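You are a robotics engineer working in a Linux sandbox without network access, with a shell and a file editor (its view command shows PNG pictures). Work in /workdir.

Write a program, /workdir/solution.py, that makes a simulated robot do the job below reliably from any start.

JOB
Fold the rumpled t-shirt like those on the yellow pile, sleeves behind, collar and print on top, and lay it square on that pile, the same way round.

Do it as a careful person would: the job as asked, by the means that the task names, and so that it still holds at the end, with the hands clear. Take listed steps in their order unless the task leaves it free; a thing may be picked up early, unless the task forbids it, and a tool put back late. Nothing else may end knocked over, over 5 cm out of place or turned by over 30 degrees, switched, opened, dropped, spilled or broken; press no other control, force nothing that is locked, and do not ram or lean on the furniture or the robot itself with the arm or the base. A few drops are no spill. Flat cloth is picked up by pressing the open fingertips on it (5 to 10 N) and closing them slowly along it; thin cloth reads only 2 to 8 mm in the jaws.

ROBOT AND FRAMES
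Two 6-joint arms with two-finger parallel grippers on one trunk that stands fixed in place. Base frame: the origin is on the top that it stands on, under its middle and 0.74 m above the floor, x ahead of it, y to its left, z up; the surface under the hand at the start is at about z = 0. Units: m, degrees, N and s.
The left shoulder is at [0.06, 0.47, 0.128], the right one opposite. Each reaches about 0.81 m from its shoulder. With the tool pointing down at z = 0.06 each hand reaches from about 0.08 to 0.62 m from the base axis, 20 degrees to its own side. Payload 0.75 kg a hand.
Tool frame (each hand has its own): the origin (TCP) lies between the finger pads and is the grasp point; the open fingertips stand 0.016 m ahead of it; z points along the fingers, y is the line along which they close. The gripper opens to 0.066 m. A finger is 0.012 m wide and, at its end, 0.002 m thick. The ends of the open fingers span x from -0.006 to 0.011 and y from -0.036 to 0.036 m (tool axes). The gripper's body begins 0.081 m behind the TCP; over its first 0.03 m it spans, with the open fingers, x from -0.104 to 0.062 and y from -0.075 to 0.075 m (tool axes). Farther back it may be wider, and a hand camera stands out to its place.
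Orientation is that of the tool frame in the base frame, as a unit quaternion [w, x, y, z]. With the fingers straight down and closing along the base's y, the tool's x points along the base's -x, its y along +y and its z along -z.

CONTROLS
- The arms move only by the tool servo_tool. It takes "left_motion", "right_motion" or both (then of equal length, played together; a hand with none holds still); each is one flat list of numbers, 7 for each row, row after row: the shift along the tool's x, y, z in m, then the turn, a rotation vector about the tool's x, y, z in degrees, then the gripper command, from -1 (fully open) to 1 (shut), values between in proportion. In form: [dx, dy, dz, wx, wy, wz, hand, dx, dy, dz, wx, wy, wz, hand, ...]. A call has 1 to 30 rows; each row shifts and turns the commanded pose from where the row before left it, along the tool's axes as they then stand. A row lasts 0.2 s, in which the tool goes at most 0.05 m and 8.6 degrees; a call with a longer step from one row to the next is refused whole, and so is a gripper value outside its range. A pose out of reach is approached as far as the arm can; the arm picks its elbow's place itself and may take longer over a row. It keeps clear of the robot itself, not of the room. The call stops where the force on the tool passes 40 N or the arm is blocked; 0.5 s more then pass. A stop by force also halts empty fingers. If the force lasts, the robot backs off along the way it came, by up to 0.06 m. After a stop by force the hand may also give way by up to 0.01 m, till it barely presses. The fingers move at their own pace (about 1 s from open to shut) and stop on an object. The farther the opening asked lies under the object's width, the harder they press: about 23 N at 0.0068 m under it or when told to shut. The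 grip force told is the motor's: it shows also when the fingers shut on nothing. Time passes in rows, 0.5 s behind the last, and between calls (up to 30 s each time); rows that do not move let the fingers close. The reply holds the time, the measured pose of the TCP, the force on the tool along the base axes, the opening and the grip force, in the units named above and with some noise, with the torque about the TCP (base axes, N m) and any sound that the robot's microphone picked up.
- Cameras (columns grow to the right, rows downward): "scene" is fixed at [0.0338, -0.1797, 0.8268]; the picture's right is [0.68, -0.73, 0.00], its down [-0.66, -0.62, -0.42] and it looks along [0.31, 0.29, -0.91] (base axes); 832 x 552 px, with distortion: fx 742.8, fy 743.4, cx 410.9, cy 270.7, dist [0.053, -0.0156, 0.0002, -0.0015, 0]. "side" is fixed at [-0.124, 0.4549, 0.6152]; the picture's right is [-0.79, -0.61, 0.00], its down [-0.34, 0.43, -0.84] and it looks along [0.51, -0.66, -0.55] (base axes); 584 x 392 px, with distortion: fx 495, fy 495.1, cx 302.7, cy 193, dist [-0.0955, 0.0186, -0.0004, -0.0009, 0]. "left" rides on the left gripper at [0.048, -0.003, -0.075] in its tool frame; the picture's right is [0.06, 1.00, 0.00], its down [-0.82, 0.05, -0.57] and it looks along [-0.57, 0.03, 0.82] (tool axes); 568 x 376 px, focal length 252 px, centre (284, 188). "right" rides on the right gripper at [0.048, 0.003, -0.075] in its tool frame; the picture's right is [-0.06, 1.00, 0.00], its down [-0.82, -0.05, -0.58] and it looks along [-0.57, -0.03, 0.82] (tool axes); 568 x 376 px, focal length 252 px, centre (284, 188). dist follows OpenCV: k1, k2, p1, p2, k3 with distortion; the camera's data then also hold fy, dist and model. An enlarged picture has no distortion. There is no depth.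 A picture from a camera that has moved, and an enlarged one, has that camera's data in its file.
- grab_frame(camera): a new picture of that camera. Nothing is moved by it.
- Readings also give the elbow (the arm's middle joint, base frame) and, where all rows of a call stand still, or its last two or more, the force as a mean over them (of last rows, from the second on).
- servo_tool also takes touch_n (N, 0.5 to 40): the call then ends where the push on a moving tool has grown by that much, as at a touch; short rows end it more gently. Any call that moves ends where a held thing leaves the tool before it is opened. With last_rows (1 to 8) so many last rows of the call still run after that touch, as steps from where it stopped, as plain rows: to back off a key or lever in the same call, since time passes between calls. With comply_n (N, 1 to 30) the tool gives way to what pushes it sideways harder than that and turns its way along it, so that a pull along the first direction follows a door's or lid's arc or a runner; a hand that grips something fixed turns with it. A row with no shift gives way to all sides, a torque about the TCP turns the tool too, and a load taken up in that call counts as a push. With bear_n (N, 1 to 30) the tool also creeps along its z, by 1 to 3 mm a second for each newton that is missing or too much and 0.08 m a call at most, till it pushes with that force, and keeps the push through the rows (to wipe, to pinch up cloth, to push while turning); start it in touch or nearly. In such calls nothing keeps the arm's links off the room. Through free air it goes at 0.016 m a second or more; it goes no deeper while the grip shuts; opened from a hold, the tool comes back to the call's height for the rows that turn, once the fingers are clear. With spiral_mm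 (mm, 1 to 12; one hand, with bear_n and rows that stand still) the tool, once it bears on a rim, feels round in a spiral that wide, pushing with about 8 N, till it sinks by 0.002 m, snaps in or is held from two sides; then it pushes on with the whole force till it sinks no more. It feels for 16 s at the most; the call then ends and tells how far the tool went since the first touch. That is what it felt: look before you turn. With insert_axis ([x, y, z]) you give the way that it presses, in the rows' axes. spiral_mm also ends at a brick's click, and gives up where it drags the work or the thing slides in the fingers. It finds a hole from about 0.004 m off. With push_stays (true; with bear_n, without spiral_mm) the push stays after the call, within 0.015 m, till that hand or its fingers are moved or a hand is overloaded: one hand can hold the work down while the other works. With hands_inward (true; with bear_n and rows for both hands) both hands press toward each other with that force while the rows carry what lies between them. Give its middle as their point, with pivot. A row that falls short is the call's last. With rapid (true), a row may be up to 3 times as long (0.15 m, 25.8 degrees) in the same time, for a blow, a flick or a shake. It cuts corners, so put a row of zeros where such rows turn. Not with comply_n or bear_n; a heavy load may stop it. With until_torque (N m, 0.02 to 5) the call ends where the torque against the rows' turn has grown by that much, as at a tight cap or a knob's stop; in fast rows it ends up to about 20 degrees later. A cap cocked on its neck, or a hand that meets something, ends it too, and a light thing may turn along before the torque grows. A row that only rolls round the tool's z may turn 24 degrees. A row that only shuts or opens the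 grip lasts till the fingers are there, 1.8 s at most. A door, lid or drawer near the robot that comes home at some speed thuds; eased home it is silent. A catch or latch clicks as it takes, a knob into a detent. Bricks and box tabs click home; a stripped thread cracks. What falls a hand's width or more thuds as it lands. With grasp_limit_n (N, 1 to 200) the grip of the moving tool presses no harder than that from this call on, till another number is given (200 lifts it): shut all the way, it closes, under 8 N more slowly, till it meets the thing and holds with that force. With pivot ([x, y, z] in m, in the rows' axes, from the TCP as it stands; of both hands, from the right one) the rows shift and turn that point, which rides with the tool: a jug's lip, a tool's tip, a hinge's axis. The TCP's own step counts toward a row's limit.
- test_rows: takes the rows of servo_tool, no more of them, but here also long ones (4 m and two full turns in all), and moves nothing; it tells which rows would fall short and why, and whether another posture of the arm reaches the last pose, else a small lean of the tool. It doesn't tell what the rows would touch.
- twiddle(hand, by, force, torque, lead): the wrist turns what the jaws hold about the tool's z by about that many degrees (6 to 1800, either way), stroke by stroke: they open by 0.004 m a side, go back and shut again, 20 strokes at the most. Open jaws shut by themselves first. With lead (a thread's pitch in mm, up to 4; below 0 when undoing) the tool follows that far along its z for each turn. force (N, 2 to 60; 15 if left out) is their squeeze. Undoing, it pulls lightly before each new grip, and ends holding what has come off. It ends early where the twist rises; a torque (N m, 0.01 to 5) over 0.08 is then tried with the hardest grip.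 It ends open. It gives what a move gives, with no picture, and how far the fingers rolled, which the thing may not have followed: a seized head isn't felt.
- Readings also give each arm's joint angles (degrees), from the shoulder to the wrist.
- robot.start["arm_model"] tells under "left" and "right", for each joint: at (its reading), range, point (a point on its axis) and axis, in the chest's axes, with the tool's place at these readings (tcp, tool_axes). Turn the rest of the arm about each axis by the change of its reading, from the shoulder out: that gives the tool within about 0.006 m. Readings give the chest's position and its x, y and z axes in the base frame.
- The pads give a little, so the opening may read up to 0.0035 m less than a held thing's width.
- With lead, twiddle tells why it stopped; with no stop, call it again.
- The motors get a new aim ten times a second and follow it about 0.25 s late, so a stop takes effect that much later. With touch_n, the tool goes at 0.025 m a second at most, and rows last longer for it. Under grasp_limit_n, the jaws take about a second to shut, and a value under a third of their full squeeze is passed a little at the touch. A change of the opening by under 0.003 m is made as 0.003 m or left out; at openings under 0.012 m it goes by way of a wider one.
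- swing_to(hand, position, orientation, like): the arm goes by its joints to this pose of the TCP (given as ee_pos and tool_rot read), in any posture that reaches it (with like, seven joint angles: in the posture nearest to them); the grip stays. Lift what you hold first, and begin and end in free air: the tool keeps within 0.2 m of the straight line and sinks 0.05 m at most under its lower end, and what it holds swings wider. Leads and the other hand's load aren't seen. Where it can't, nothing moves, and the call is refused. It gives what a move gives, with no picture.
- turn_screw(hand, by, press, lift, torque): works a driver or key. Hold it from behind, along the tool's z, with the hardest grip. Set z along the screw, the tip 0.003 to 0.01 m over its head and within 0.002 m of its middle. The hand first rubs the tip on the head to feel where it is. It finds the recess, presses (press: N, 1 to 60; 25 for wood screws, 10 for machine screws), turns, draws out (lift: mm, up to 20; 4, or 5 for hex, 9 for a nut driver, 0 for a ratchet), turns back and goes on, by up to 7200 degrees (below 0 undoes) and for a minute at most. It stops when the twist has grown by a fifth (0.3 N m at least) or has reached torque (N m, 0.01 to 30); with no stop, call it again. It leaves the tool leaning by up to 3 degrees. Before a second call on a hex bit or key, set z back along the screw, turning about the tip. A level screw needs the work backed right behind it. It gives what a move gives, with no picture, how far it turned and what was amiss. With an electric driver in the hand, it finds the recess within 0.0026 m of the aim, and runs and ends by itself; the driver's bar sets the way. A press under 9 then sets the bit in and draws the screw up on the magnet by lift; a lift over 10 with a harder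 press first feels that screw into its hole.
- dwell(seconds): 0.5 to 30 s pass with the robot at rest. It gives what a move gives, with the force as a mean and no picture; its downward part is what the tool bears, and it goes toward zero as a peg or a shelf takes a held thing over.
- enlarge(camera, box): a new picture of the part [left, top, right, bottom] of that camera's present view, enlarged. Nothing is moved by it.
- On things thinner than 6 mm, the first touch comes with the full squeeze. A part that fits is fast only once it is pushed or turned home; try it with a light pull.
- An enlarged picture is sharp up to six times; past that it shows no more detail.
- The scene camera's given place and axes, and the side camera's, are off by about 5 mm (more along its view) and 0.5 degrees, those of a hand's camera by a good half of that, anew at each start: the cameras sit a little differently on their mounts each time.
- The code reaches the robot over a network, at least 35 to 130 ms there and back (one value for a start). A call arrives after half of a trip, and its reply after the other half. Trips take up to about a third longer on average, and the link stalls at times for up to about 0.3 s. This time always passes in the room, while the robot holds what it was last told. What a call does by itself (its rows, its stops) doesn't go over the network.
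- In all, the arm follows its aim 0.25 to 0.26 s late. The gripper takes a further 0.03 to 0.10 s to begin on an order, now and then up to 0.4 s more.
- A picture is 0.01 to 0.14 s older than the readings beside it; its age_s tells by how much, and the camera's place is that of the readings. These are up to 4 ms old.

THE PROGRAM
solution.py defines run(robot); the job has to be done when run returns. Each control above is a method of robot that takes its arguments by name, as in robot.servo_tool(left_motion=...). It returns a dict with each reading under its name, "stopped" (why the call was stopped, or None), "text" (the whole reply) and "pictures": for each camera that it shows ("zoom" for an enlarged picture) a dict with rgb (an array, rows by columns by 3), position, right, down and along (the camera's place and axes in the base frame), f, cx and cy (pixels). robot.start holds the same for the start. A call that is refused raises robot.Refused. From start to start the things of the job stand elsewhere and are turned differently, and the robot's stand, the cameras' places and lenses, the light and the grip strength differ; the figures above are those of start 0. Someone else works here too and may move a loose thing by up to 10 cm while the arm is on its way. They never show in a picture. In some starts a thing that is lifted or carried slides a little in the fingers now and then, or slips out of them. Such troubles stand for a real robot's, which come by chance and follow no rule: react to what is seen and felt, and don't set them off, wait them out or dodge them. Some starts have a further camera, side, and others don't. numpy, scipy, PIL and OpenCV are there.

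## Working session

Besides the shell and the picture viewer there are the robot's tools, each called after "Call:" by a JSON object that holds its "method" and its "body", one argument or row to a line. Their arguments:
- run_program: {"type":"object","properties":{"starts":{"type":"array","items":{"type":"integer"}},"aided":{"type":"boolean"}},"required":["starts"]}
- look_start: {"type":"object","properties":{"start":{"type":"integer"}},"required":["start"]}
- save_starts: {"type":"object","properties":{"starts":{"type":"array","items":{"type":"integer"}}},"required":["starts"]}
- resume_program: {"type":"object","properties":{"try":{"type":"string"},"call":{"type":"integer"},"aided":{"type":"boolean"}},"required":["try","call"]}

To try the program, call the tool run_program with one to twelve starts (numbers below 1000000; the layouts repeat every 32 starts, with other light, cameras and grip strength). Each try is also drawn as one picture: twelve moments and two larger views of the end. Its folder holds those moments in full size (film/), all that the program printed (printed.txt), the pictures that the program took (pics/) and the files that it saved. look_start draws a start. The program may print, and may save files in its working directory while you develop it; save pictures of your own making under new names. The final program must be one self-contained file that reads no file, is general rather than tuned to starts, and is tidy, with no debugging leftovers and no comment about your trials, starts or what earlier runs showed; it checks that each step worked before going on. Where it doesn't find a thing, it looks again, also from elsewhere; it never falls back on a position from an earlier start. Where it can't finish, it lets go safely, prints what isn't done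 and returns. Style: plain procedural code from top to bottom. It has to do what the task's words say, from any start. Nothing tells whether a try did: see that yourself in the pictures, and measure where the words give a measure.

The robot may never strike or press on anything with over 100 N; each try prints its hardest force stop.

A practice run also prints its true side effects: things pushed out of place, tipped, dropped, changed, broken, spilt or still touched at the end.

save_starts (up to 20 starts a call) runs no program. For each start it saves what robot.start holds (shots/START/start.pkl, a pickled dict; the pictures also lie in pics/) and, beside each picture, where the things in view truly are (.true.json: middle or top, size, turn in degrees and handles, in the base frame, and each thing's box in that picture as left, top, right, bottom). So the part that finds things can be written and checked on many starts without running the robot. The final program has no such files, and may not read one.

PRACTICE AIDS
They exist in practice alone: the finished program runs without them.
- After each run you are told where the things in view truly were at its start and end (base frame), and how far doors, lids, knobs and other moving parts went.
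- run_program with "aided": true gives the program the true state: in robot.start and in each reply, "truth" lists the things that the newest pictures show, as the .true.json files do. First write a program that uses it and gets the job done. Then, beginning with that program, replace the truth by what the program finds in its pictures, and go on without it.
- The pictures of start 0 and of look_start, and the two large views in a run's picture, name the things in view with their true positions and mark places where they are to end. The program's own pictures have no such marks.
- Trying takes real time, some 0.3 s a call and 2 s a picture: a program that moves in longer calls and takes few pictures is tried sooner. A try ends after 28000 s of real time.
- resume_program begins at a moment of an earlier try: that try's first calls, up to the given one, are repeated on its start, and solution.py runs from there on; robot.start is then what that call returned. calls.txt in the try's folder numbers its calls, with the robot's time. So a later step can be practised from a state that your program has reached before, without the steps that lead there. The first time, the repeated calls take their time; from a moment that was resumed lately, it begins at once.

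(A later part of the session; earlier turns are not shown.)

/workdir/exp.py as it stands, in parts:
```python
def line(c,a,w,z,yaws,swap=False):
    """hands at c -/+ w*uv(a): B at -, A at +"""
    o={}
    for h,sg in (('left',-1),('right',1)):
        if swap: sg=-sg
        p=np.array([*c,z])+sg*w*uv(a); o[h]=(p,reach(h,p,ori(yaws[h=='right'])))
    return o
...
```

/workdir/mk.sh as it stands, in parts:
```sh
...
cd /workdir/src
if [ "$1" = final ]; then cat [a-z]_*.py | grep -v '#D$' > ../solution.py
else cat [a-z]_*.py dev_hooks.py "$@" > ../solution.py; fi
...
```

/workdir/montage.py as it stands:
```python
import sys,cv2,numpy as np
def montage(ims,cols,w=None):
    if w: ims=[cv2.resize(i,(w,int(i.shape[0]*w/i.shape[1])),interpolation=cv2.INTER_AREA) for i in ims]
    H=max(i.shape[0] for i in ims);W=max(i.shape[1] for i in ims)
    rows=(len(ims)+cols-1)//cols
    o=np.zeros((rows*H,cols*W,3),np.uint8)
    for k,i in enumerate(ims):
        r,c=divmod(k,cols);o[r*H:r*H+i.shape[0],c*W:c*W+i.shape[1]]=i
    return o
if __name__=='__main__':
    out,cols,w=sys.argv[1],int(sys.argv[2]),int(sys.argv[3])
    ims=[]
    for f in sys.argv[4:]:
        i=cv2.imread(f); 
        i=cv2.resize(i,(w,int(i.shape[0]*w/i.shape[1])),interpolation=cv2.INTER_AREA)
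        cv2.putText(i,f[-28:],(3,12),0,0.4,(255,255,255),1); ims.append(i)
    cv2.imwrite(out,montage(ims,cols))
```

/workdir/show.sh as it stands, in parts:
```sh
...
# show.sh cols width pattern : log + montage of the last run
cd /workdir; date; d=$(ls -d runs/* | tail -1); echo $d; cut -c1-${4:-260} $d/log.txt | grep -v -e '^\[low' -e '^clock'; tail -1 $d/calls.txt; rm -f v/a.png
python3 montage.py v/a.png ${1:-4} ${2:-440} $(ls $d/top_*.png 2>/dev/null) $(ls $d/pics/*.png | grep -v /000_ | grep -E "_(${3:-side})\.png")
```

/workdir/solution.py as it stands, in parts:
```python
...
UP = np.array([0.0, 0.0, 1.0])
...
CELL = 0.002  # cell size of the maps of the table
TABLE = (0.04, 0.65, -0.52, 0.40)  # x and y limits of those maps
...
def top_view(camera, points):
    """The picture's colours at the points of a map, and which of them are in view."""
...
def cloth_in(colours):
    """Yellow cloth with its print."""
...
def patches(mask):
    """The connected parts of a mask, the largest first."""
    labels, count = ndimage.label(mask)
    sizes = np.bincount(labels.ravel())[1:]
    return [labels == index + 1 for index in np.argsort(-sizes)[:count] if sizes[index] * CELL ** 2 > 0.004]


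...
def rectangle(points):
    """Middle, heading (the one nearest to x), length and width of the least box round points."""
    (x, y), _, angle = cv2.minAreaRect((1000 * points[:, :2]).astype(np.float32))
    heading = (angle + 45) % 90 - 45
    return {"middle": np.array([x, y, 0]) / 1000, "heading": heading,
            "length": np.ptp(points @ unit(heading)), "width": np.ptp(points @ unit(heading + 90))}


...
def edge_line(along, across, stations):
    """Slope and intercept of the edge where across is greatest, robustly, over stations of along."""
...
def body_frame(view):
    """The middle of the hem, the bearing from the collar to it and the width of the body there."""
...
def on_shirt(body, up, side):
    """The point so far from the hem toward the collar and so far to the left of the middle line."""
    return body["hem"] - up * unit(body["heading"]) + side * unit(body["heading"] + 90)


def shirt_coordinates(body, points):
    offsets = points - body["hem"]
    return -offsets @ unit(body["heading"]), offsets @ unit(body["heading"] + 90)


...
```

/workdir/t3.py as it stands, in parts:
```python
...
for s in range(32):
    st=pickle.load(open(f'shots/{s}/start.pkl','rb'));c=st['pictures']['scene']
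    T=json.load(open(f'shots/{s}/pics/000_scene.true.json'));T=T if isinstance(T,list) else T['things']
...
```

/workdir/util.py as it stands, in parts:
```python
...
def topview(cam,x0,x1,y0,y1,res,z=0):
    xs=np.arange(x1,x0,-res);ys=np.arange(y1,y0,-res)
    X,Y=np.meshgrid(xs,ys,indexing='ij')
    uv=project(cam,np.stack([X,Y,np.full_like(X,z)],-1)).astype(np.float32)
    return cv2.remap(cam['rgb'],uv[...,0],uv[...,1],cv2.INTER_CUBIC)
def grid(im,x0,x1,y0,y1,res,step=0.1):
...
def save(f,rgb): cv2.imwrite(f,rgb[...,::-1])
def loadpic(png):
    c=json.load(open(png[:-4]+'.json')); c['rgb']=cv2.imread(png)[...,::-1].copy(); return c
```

View /workdir/v/a.png

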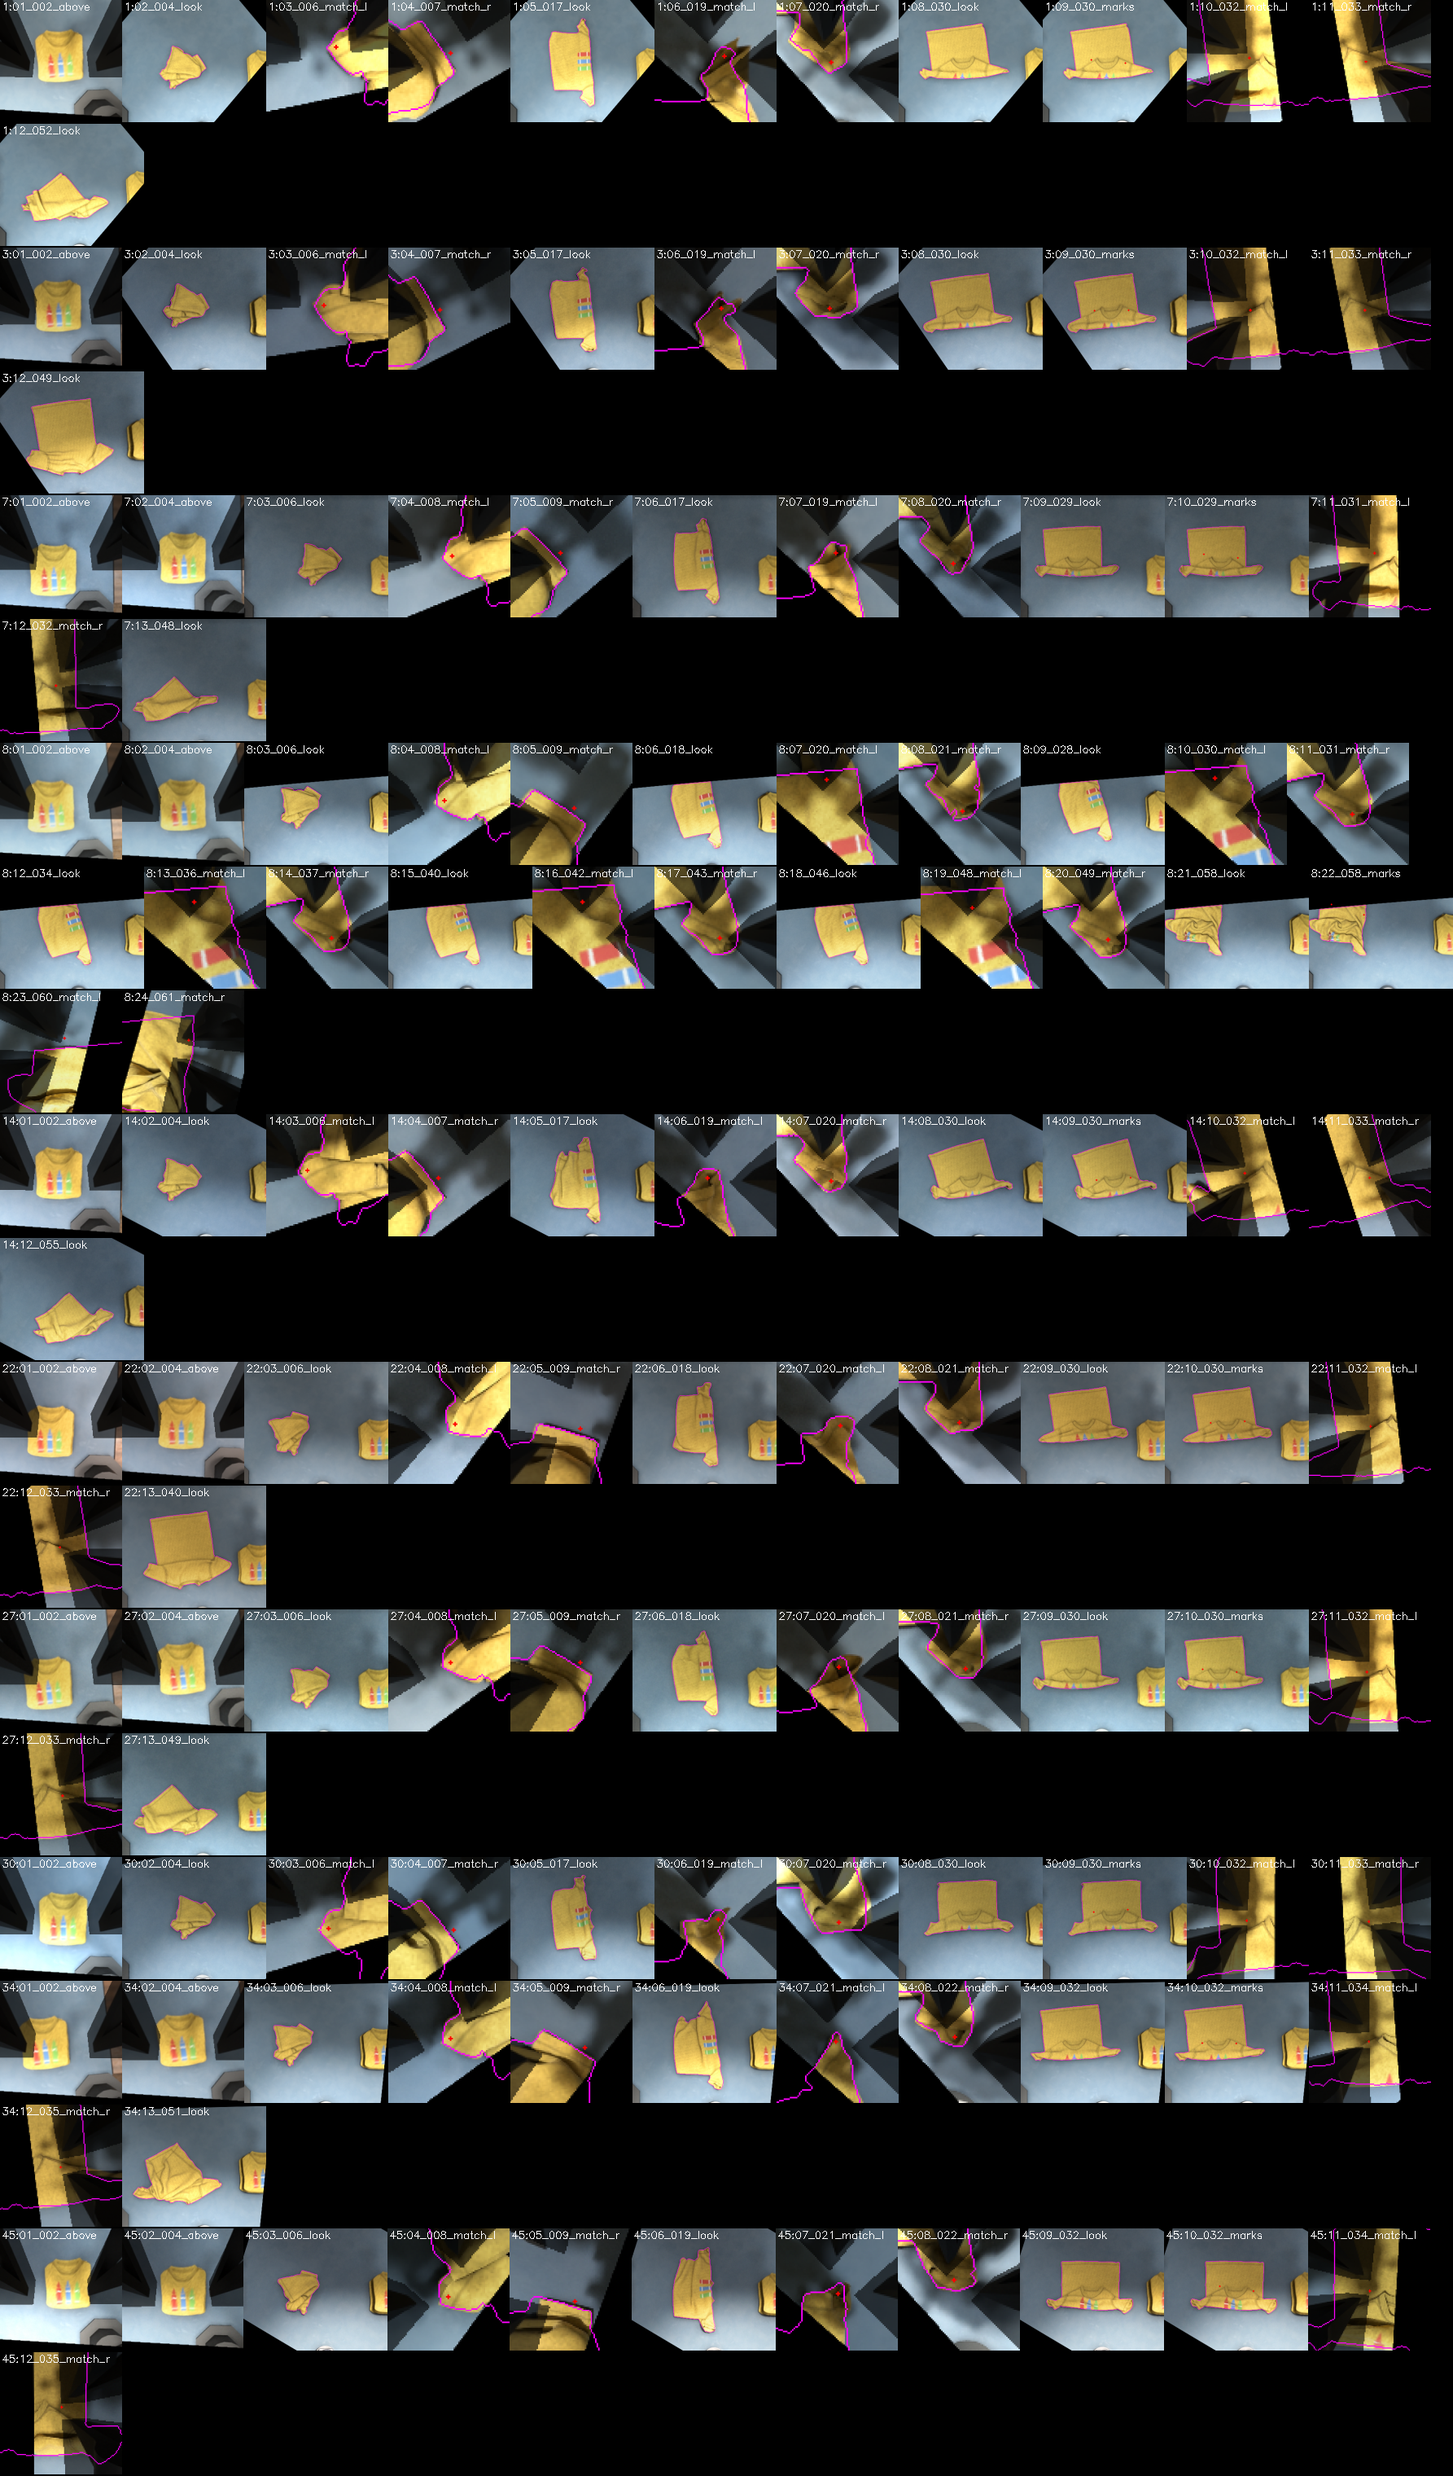

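```bash
cd /workdir; for s in 3 7 14 22 27 30 34 45; do echo "== $s"; sed -n '/body/,$p' runs/022_start$s/log.txt | grep -E 'match|pinch' | sed -E 's/p=\[[-0-9.]+, [-0-9.]+, /z=/g; s/miss=\[[^]]*\]//g' | cut -c1-150 | tr '\n' '|' | sed 's/pinch t=[0-9.]*//g; s/#[0-9]* //g'; echo;  grep pinch runs/022_start$s/log.txt | head -2 | sed -E 's/p=\[[-0-9.]+, [-0-9.]+, /z=/g' ; done
cat > t4.py <<'EOF'
from util import *
import re
ims=[]
for s in (1,3,7,14,22,27,30,34,45):
    d=f'runs/022_start{s}';L=open(d+'/log.txt').read().split('body')[1]
    for h in('left','right'):
        m=re.search(r'match '+h+r' \[(.*?)\] shift \[(.*?)\]',L);p=np.array(eval(m[1]))+eval(m[2])
        c=loadpic(sorted(glob.glob(d+f'/pics/*_{h}.png'))[-1])
        bx=(p[0]-.06,p[0]+.04,p[1]-.05,p[1]+.05,.0004);im=topview(c,*bx,.006)[:250,:250].copy()
        for dx in(-.015,.015): cv2.line(im,(110,int((.04-dx)/.0004)),(140,int((.04-dx)/.0004)),(255,0,0),1)
        cv2.putText(im,f'{s}{h[0]}',(2,14),0,.5,(255,255,255),1);ims.append(im)
save('v/a.png',np.vstack([np.hstack(ims[i:i+6]) for i in range(0,18,6)]))
EOF
python3 t4.py
```

```text
== 3
match left [0.333, 0.1409] shift [-0.004, -0.006] score 0.9928|match right [0.336, -0.0291] shift [-0.004, 0.01] score 0.9934| l: z=0.028]  Fz=2.2 gap=0.0018; r: z=0.0314]  Fz=4.5 gap=0.0;| r: z=0.0281]  Fz=4.0 gap=0.0;| r: z=0.024]  Fz=3.2 gap=0.0;| r: z=0.0214]  Fz=3.0 gap=0.0033;|
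#11 pinch t=11.4 l: z=0.0178] miss=[-0.0003, -0.0036] Fz=7.7 gap=0.0027; r: z=0.0181] miss=[-0.0023, 0.0089] Fz=11.9 gap=0.0021;
#24 pinch t=36.4 l: z=0.0218] miss=[0.0132, 0.0122] Fz=15.9 gap=0.0021; r: z=0.018] miss=[0.0016, 0.0014] Fz=7.0 gap=0.0042;
== 7
match left [0.3532, 0.2035] shift [0.006, -0.01] score 0.9877|match right [0.3357, 0.0344] shift [-0.012, 0.01] score 0.9938| l: z=0.0242]  Fz=2.2 gap=0.0; r: z=0.023]  Fz=5.1 gap=0.0;| l: z=0.0218]  Fz=4.3 gap=0.0; r: z=0.0221]  Fz=6.8 gap=0.0;| l: z=0.0201]  Fz=2.3 gap=0.0; r: z=0.0219]  Fz=9.3 gap=0.0;| l: z=0.0176]  Fz=4.8 gap=0.0039; r: z=0.0219]  Fz=11.4 gap=0.0014;|
#11 pinch t=13.8 l: z=0.0201] miss=[0.0019, -0.0007] Fz=5.5 gap=0.0045; r: z=0.0195] miss=[-0.0009, -0.0003] Fz=5.5 gap=0.0017;
#23 pinch t=33.1 l: z=0.0207] miss=[-0.0056, -0.0066] Fz=8.4 gap=0.0039; r: z=0.0196] miss=[0.0067, -0.0022] Fz=11.1 gap=0.0039;
== 14
match left [0.3209, 0.1294] shift [0.004, 0.006] score 0.9730|match right [0.3322, -0.0403] shift [-0.006, 0.0] score 0.9962| l: z=0.0303]  Fz=1.4 gap=0.0; r: z=0.0323]  Fz=4.1 gap=0.0;| l: z=0.0248]  Fz=2.8 gap=0.0; r: z=0.0268]  Fz=2.2 gap=0.0;| l: z=0.0225]  Fz=3.4 gap=0.0; r: z=0.0251]  Fz=2.1 gap=0.0019;| l: z=0.0195]  Fz=2.6 gap=0.0;| l: z=0.0161]  Fz=5.6 gap=0.0004;| l: z=0.0162]  Fz=6.6 gap=0.0034;|
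#11 pinch t=12.5 l: z=0.0186] miss=[0.0013, -0.0032] Fz=15.4 gap=0.003; r: z=0.0192] miss=[-0.0018, 0.0043] Fz=11.9 gap=0.0019;
#24 pinch t=33.9 l: z=0.0143] miss=[-0.0016, -0.0056] Fz=9.1 gap=0.0034; r: z=0.0189] miss=[0.0029, -0.0005] Fz=8.3 gap=0.0038;
== 22
match left [0.3434, 0.1699] shift [-0.008, -0.002] score 0.9910|match right [0.3516, 0.0001] shift [-0.002, 0.002] score 0.9965| l: z=0.0282]  Fz=4.7 gap=0.0014; r: z=0.0224]  Fz=3.1 gap=0.0018;|
#12 pinch t=12.4 l: z=0.0192] miss=[0.001, 0.0009] Fz=6.7 gap=0.0029; r: z=0.0205] miss=[-0.0039, 0.0032] Fz=8.5 gap=0.0018;
#24 pinch t=37.1 l: z=0.0188] miss=[-0.0118, -0.0089] Fz=15.8 gap=0.0029; r: z=0.0191] miss=[0.0026, -0.0023] Fz=7.7 gap=0.0043;
== 27
match left [0.3503, 0.2099] shift [-0.004, 0.006] score 0.9920|match right [0.3365, 0.0405] shift [-0.004, -0.004] score 0.9911| l: z=0.027]  Fz=4.7 gap=0.0; r: z=0.0207]  Fz=1.9 gap=0.0022;| l: z=0.0247]  Fz=4.9 gap=0.0;| l: z=0.0207]  Fz=4.6 gap=0.0;| l: z=0.018]  Fz=3.8 gap=0.0043;|
#12 pinch t=10.8 l: z=0.0187] miss=[0.001, -0.0042] Fz=10.7 gap=0.0028; r: z=0.0175] miss=[-0.0029, 0.0051] Fz=11.8 gap=0.0019;
#24 pinch t=29.9 l: z=0.0196] miss=[-0.0045, -0.0035] Fz=8.2 gap=0.0034; r: z=0.0169] miss=[0.0037, 0.0003] Fz=10.0 gap=0.0028;
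== 30
match left [0.3738, 0.1432] shift [-0.006, 0.002] score 0.9974|match right [0.3868, -0.0263] shift [-0.008, 0.002] score 0.9785| l: z=0.0259]  Fz=5.2 gap=0.0; r: z=0.0328]  Fz=5.2 gap=0.0;| l: z=0.0228]  Fz=3.1 gap=0.0; r: z=0.0269]  Fz=4.5 gap=0.0;| l: z=0.0202]  Fz=7.8 gap=0.004; r: z=0.0232]  Fz=4.3 gap=0.0;| r: z=0.0206]  Fz=2.8 gap=0.0;| r: z=0.0195]  Fz=2.5 gap=0.0008;|
#11 pinch t=11.8 l: z=0.021] miss=[-0.0014, -0.0006] Fz=5.9 gap=0.0016; r: z=0.0191] miss=[-0.0044, 0.0078] Fz=11.7 gap=0.0018;
#24 pinch t=33.2 l: z=0.0207] miss=[-0.0068, -0.0075] Fz=11.6 gap=0.0016; r: z=0.0187] miss=[0.0026, 0.0015] Fz=8.4 gap=0.0018;
== 34
match left [0.3386, 0.2113] shift [0.0, 0.002] score 0.9894|match right [0.3359, 0.0413] shift [-0.004, 0.0] score 0.9797| l: z=0.0259]  Fz=4.1 gap=0.0; r: z=0.0332]  Fz=4.0 gap=0.0;| l: z=0.0232]  Fz=5.6 gap=0.0; r: z=0.0289]  Fz=3.3 gap=0.0017;| l: z=0.0206]  Fz=2.7 gap=0.0;| l: z=0.0186]  Fz=6.5 gap=0.0026;|
#13 pinch t=16.9 l: z=0.022] miss=[0.0024, -0.0012] Fz=11.7 gap=0.0053; r: z=0.0161] miss=[-0.0031, 0.0062] Fz=10.1 gap=0.0023;
#26 pinch t=38.5 l: z=0.022] miss=[-0.0017, -0.0057] Fz=11.4 gap=0.0033; r: z=0.0161] miss=[0.0042, 0.0026] Fz=11.3 gap=0.003;
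== 45
match left [0.3609, 0.1196] shift [-0.004, -0.002] score 0.9855|match right [0.337, -0.0487] shift [0.012, -0.002] score 0.9907| l: z=0.0275]  Fz=4.3 gap=0.0; r: z=0.0319]  Fz=5.4 gap=0.0;| l: z=0.0244]  Fz=3.7 gap=0.0; r: z=0.0277]  Fz=1.6 gap=0.0;| l: z=0.0199]  Fz=1.3 gap=0.0; r: z=0.026]  Fz=5.3 gap=0.0;| l: z=0.0193]  Fz=5.1 gap=0.0; r: z=0.0229]  Fz=4.5 gap=0.0;| l: z=0.0187]  Fz=8.6 gap=0.001; r: z=0.0173]  Fz=3.7 gap=0.0;| r: z=0.0152]  Fz=3.4 gap=0.0003;| r: z=0.0149]  Fz=6.6 gap=0.0007;|
#13 pinch t=16.3 l: z=0.0236] miss=[0.0019, -0.0031] Fz=10.9 gap=0.003; r: z=0.0123] miss=[-0.0041, 0.0039] Fz=7.9 gap=0.0017;
#26 pinch t=41.1 l: z=0.0225] miss=[-0.0021, -0.0035] Fz=8.7 gap=0.0036; r: z=0.015] miss=[0.0012, 0.0049] Fz=13.9 gap=0.0036;
```

View /workdir/v/a.png

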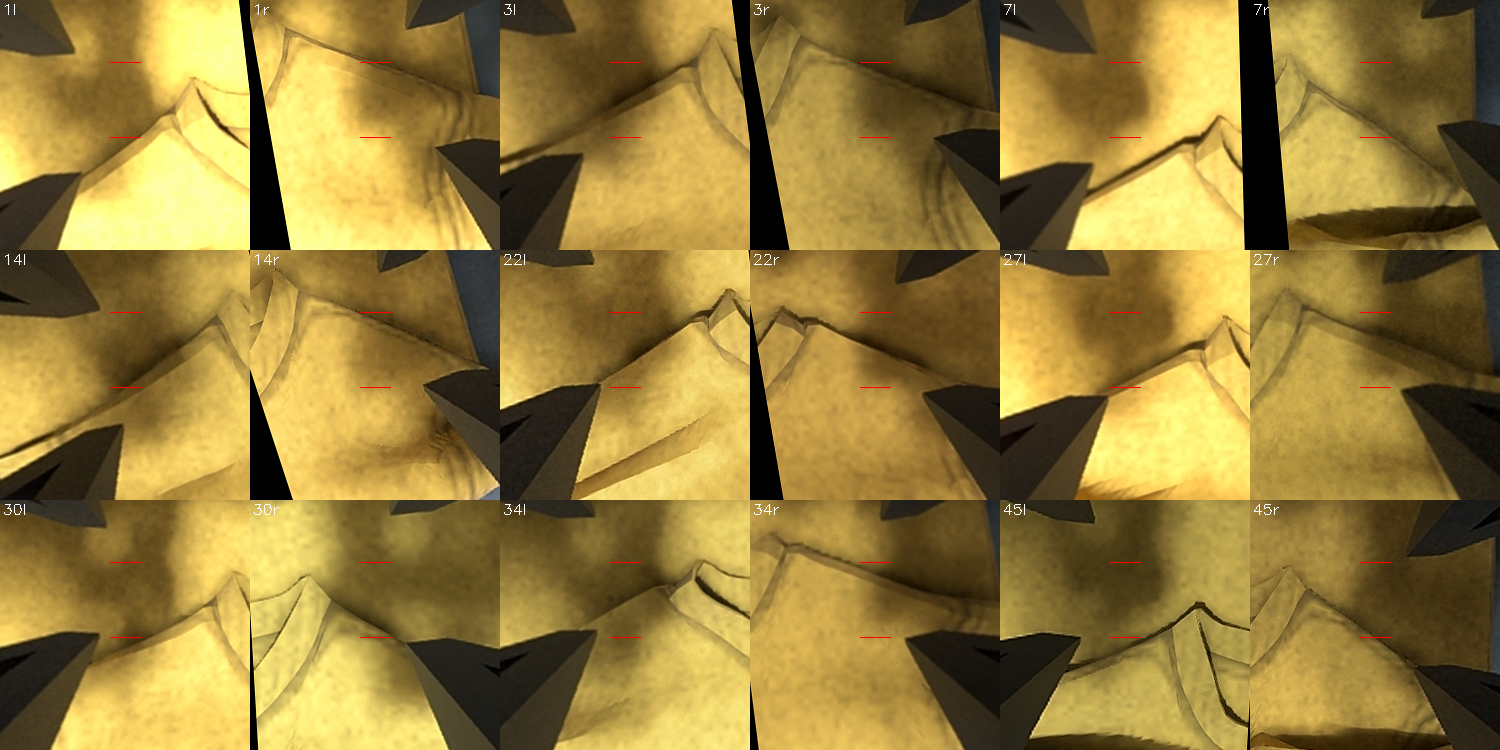

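```bash
cd /workdir; python3 montage.py v/a.png 6 316 $(for s in 4 5 12 13 19 10 21 6 9; do ls runs/012_start$s/top_*_b.png; done) runs/012_start*/top_*_c.png
```

```text
(no output)
```

View /workdir/v/a.png

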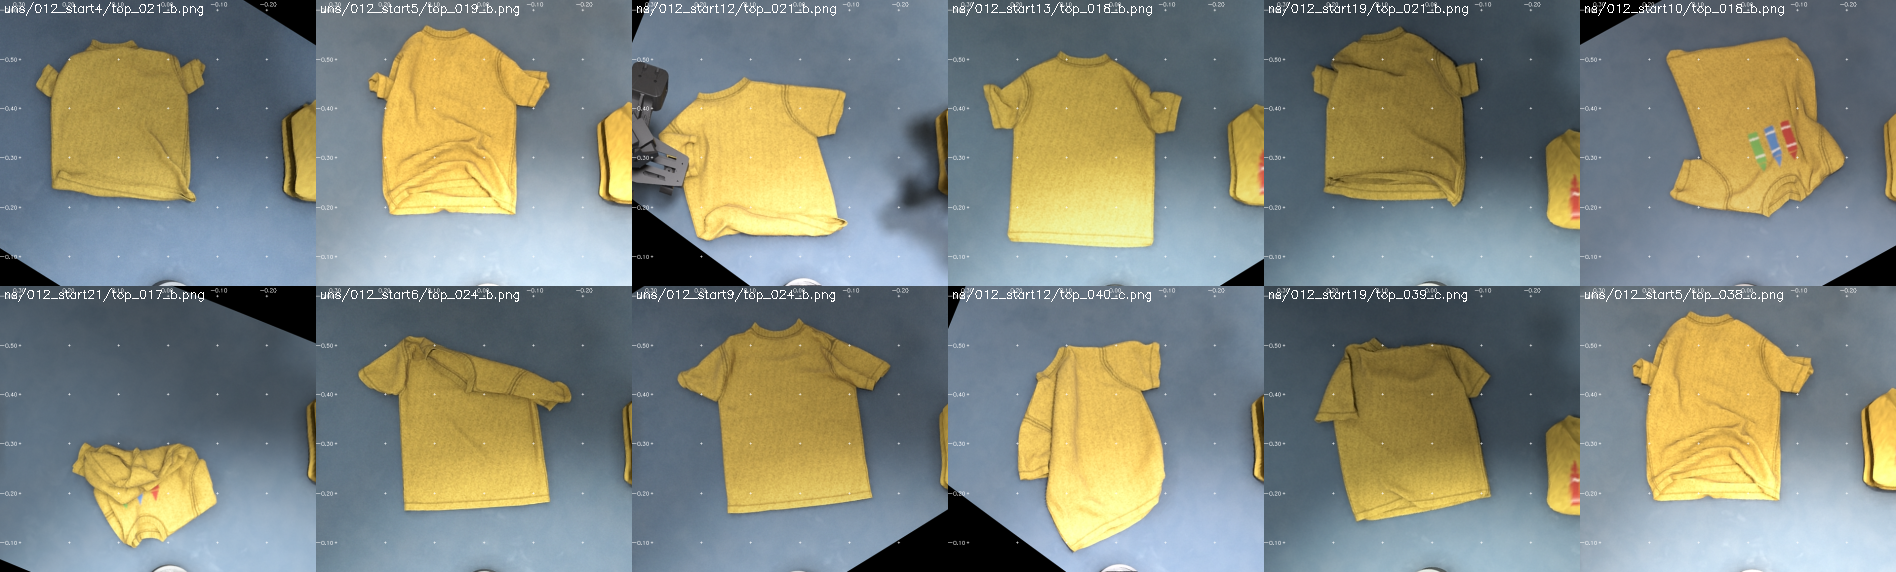

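```bash
cd /workdir; cat > t5.py <<'EOF'
import glob,json,re,numpy as np,cv2
from util import loadpic
exec(open('solution.py').read())
def shoulder_edge(camera, body, sign, crease):
    ups=np.arange(crease-0.135,crease-0.015,0.001); sides=np.arange(0.065,0.111,0.0015)
    best=np.zeros(len(ups));
    for slope in np.arange(0.1,0.81,0.07):
        pts=on_shirt(body,(ups[:,None]+slope*(sides-0.088))[...,None],sign*sides[None,:,None])+0.006*UP
        col,_=top_view(camera,pts)
        L=np.log(col[...,:2].sum(-1)+10)
        prof=np.sort(L-ndimage.gaussian_filter1d(L,3,axis=0),axis=1)[:,5:-5].mean(1)
        best=np.maximum(best,-prof)
    return ups,best
ims=[]
for d in sorted(glob.glob('runs/02[12]_start*')):
    if d in('runs/021_start0','runs/022_start8'): continue
    fs=sorted(glob.glob(d+'/pics/*_scene.png'))
    c=loadpic(fs[-1] if '021' in d else fs[3])
    pts=grid(*TABLE,.005);col,ins=top_view(c,pts)
    m=patches(cloth_in(col)&ins&(pts[...,1]>-.24))[0]
    v={'points':pts,'colours':col,'mask':m,'cloth':pts[m]*[1,1,0]}
    body=body_frame(v);up,side=shirt_coordinates(body,v['cloth'])
    slope,crease=edge_line(side,up,np.arange(-0.11,0.111,0.01))
    U,S=np.meshgrid(np.arange(.1,.29,.001),np.arange(.16,-.16,-.001),indexing='ij')
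    im=top_view(c,on_shirt(body,U[...,None],S[...,None])+.006*UP)[0].astype(np.uint8).copy()
    for sg in(1,-1):
        ups,b=shoulder_edge(c,body,sg,crease+slope*sg*.088)
        x0=160-sg*88
        for u,val in zip(ups,b): cv2.circle(im,(int(x0+sg*-val*600),int((u-.1)*1000)),0,(0,0,255),-1)
        k=np.argmax(b>max(0.012,0.25*b.max()));cv2.circle(im,(x0,int((ups[k]-.1)*1000)),2,(255,0,0),-1)
        print(d[-10:],sg,round(b.max(),3),round(np.median(b[:20]),4),round(b[k:k+5].max(),3),round(crease-ups[k],3),round(body['width'],3))
    cv2.putText(im,d[5:],(2,14),0,.5,(255,255,255),1);ims.append(cv2.resize(im[:190,:320],None,fx=1.45,fy=1.45))
while len(ims)%4: ims.append(ims[0]*0)
cv2.imwrite('v/a.png',np.vstack([np.hstack(ims[i:i+4]) for i in range(0,len(ims),4)])[...,::-1])
EOF
python3 t5.py
```

```text
21_start12 1 0.044 0.0017 0.044 0.081 0.29
21_start12 -1 0.026 0.0024 0.026 0.093 0.29
21_start13 1 0.055 0.0025 0.055 0.093 0.288
21_start13 -1 0.082 0.0019 0.082 0.096 0.288
21_start19 1 0.053 0.0013 0.053 0.104 0.291
21_start19 -1 0.107 0.0037 0.107 0.1 0.291
021_start2 1 0.033 0.0024 0.033 0.071 0.292
021_start2 -1 0.042 0.0025 0.042 0.083 0.292
021_start4 1 0.09 0.0025 0.09 0.096 0.28
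021_start4 -1 0.073 0.0043 0.073 0.098 0.28
021_start5 1 0.06 0.0 0.06 0.113 0.274
021_start5 -1 0.047 0.0051 0.047 0.125 0.274
021_start6 1 0.054 0.0028 0.054 0.081 0.291
021_start6 -1 0.07 0.0024 0.047 0.092 0.291
021_start9 1 0.073 0.0014 0.073 0.096 0.286
021_start9 -1 0.052 0.0041 0.052 0.095 0.286
022_start1 1 0.028 0.0023 0.027 0.083 0.29
022_start1 -1 0.094 0.0028 0.094 0.085 0.29
22_start14 1 0.069 0.0027 0.06 0.08 0.286
22_start14 -1 0.069 0.0037 0.029 0.083 0.286
22_start22 1 0.123 0.0019 0.034 0.086 0.292
22_start22 -1 0.038 0.0023 0.038 0.091 0.292
22_start27 1 0.032 0.0014 0.032 0.078 0.289
22_start27 -1 0.059 0.002 0.059 0.082 0.289
022_start3 1 0.072 0.0033 0.072 0.087 0.292
022_start3 -1 0.044 0.0026 0.044 0.09 0.292
22_start30 1 0.046 0.0045 0.046 0.074 0.294
22_start30 -1 0.049 0.0031 0.049 0.091 0.294
22_start34 1 0.053 0.0037 0.033 0.083 0.293
22_start34 -1 0.061 0.0027 0.059 0.085 0.293
22_start45 1 0.08 0.0025 0.08 0.088 0.292
22_start45 -1 0.033 0.0055 0.033 0.097 0.292
022_start7 1 0.028 0.0024 0.028 0.071 0.29
022_start7 -1 0.072 0.0024 0.072 0.07 0.29
```

View /workdir/v/a.png

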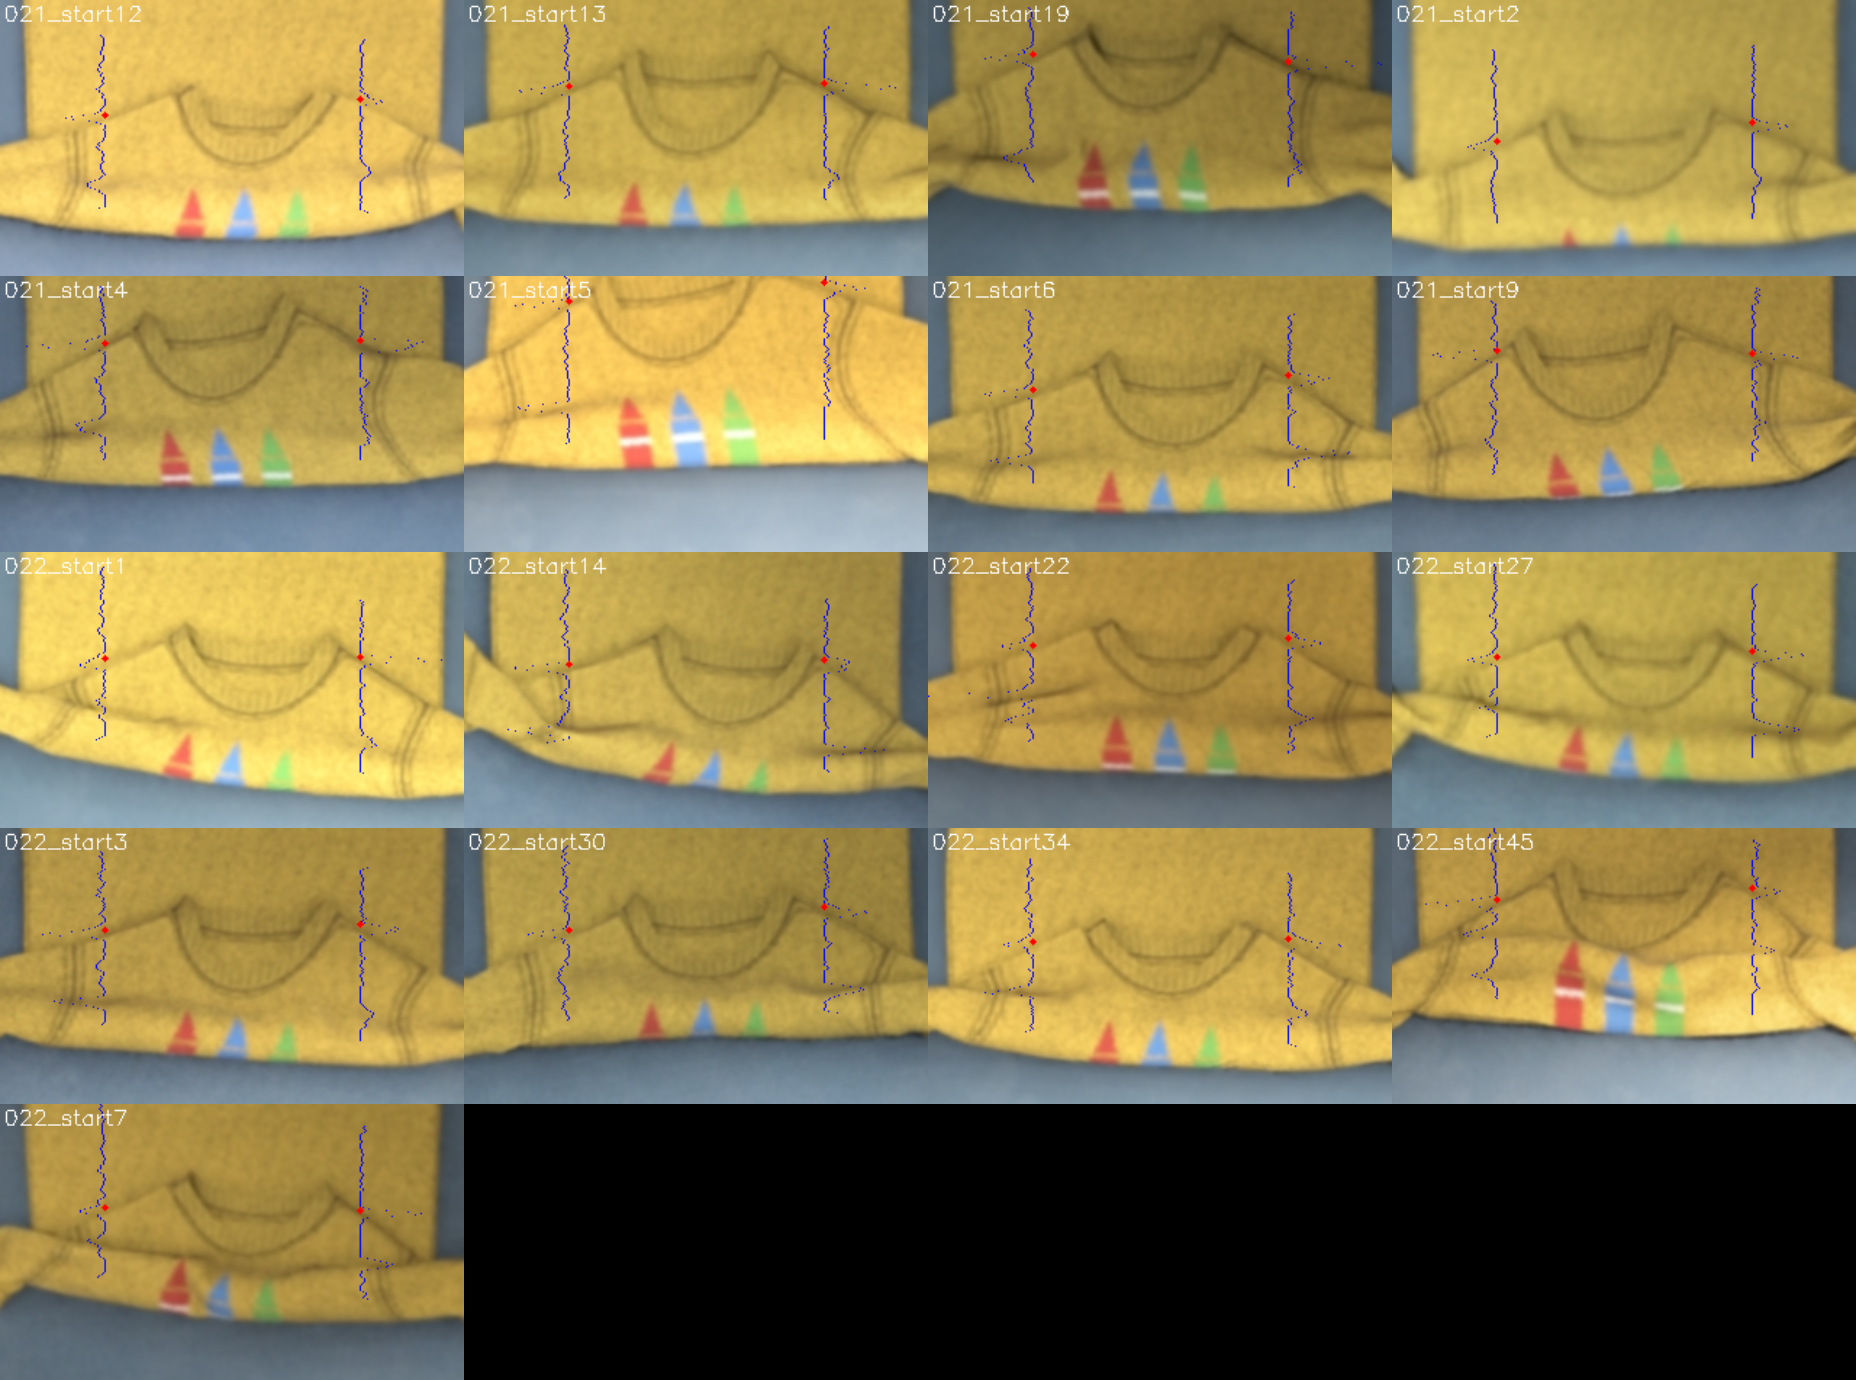

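```bash
cd /workdir; cat > hi.py <<'EOF'
#!/usr/bin/env python3
# hi.py res cols box file... : sharp top views of scene pictures
import sys
from util import *
res,cols,bx=float(sys.argv[1]),int(sys.argv[2]),eval(sys.argv[3]);ims=[]
for f in sys.argv[4:]:
    im=topview(loadpic(f),*bx,res,.005).copy();cv2.putText(im,f.split('/')[1]+' '+f.split('/')[-1][:3],(2,14),0,.5,(255,255,255),1);ims.append(im)
while len(ims)%cols: ims.append(ims[0]*0)
save('v/a.png',np.vstack([np.hstack(ims[i:i+cols]) for i in range(0,len(ims),cols)]))
EOF
chmod +x hi.py; sc(){ ls runs/$1/pics/*_scene.png | sed -n "$2p"; }; ./hi.py .0011 4 '(.08,.58,-.2,.31)' $(sc 022_start3 5) $(sc 022_start22 5) $(sc 022_start1 3) $(sc 022_start7 3) $(sc 022_start27 3) $(sc 022_start14 3) $(sc 022_start3 3) $(sc 022_start22 3)
```

```text
(no output)
```

View /workdir/v/a.png

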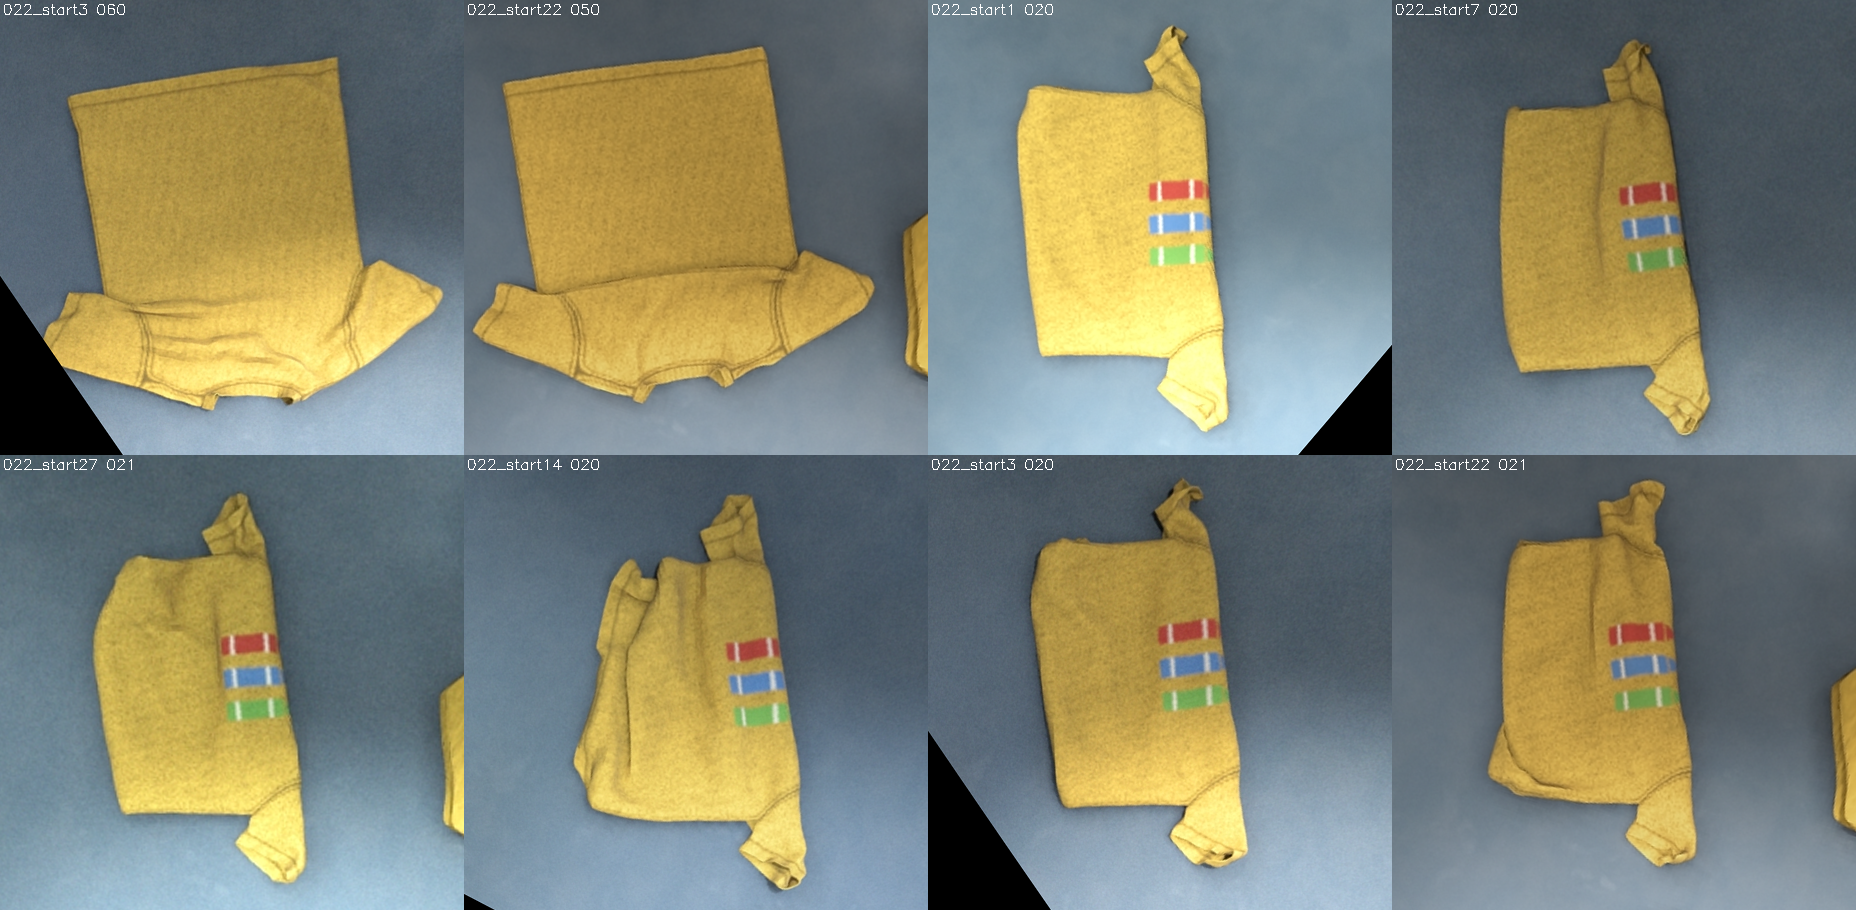

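```bash
cd /workdir; cat > t6.py <<'EOF'
import pickle,glob,json,numpy as np,cv2
exec(open('solution.py').read())
ims=[]
for s in range(32):
    st=pickle.load(open(f'shots/{s}/start.pkl','rb'));c=st['pictures']['scene']
    pts=grid(*TABLE,.005);col,ins=top_view(c,pts)
    im=col*ins[...,None]
    if 'side' in st['pictures']:
        c2,i2=top_view(st['pictures']['side'],pts);k=i2&~ins;im[k]=c2[k]*[1,.5,.5]
    im=im.astype(np.uint8).copy()
    f=lambda x,y:(int((y-TABLE[2])/CELL),int((x-TABLE[0])/CELL))
    cv2.rectangle(im,f(.13,-.1),f(.55,.27),(255,255,255),2)
    im=cv2.resize(im[::-1,::-1,::-1],(230,152));cv2.putText(im,f"{s} {np.round(c['position'],2)}",(2,146),0,.4,(255,255,255),1);ims.append(im)
cv2.imwrite('v/a.png',np.vstack([np.hstack(ims[i:i+8]) for i in range(0,32,8)]))
EOF
python3 t6.py
```

```text
(no output)
```

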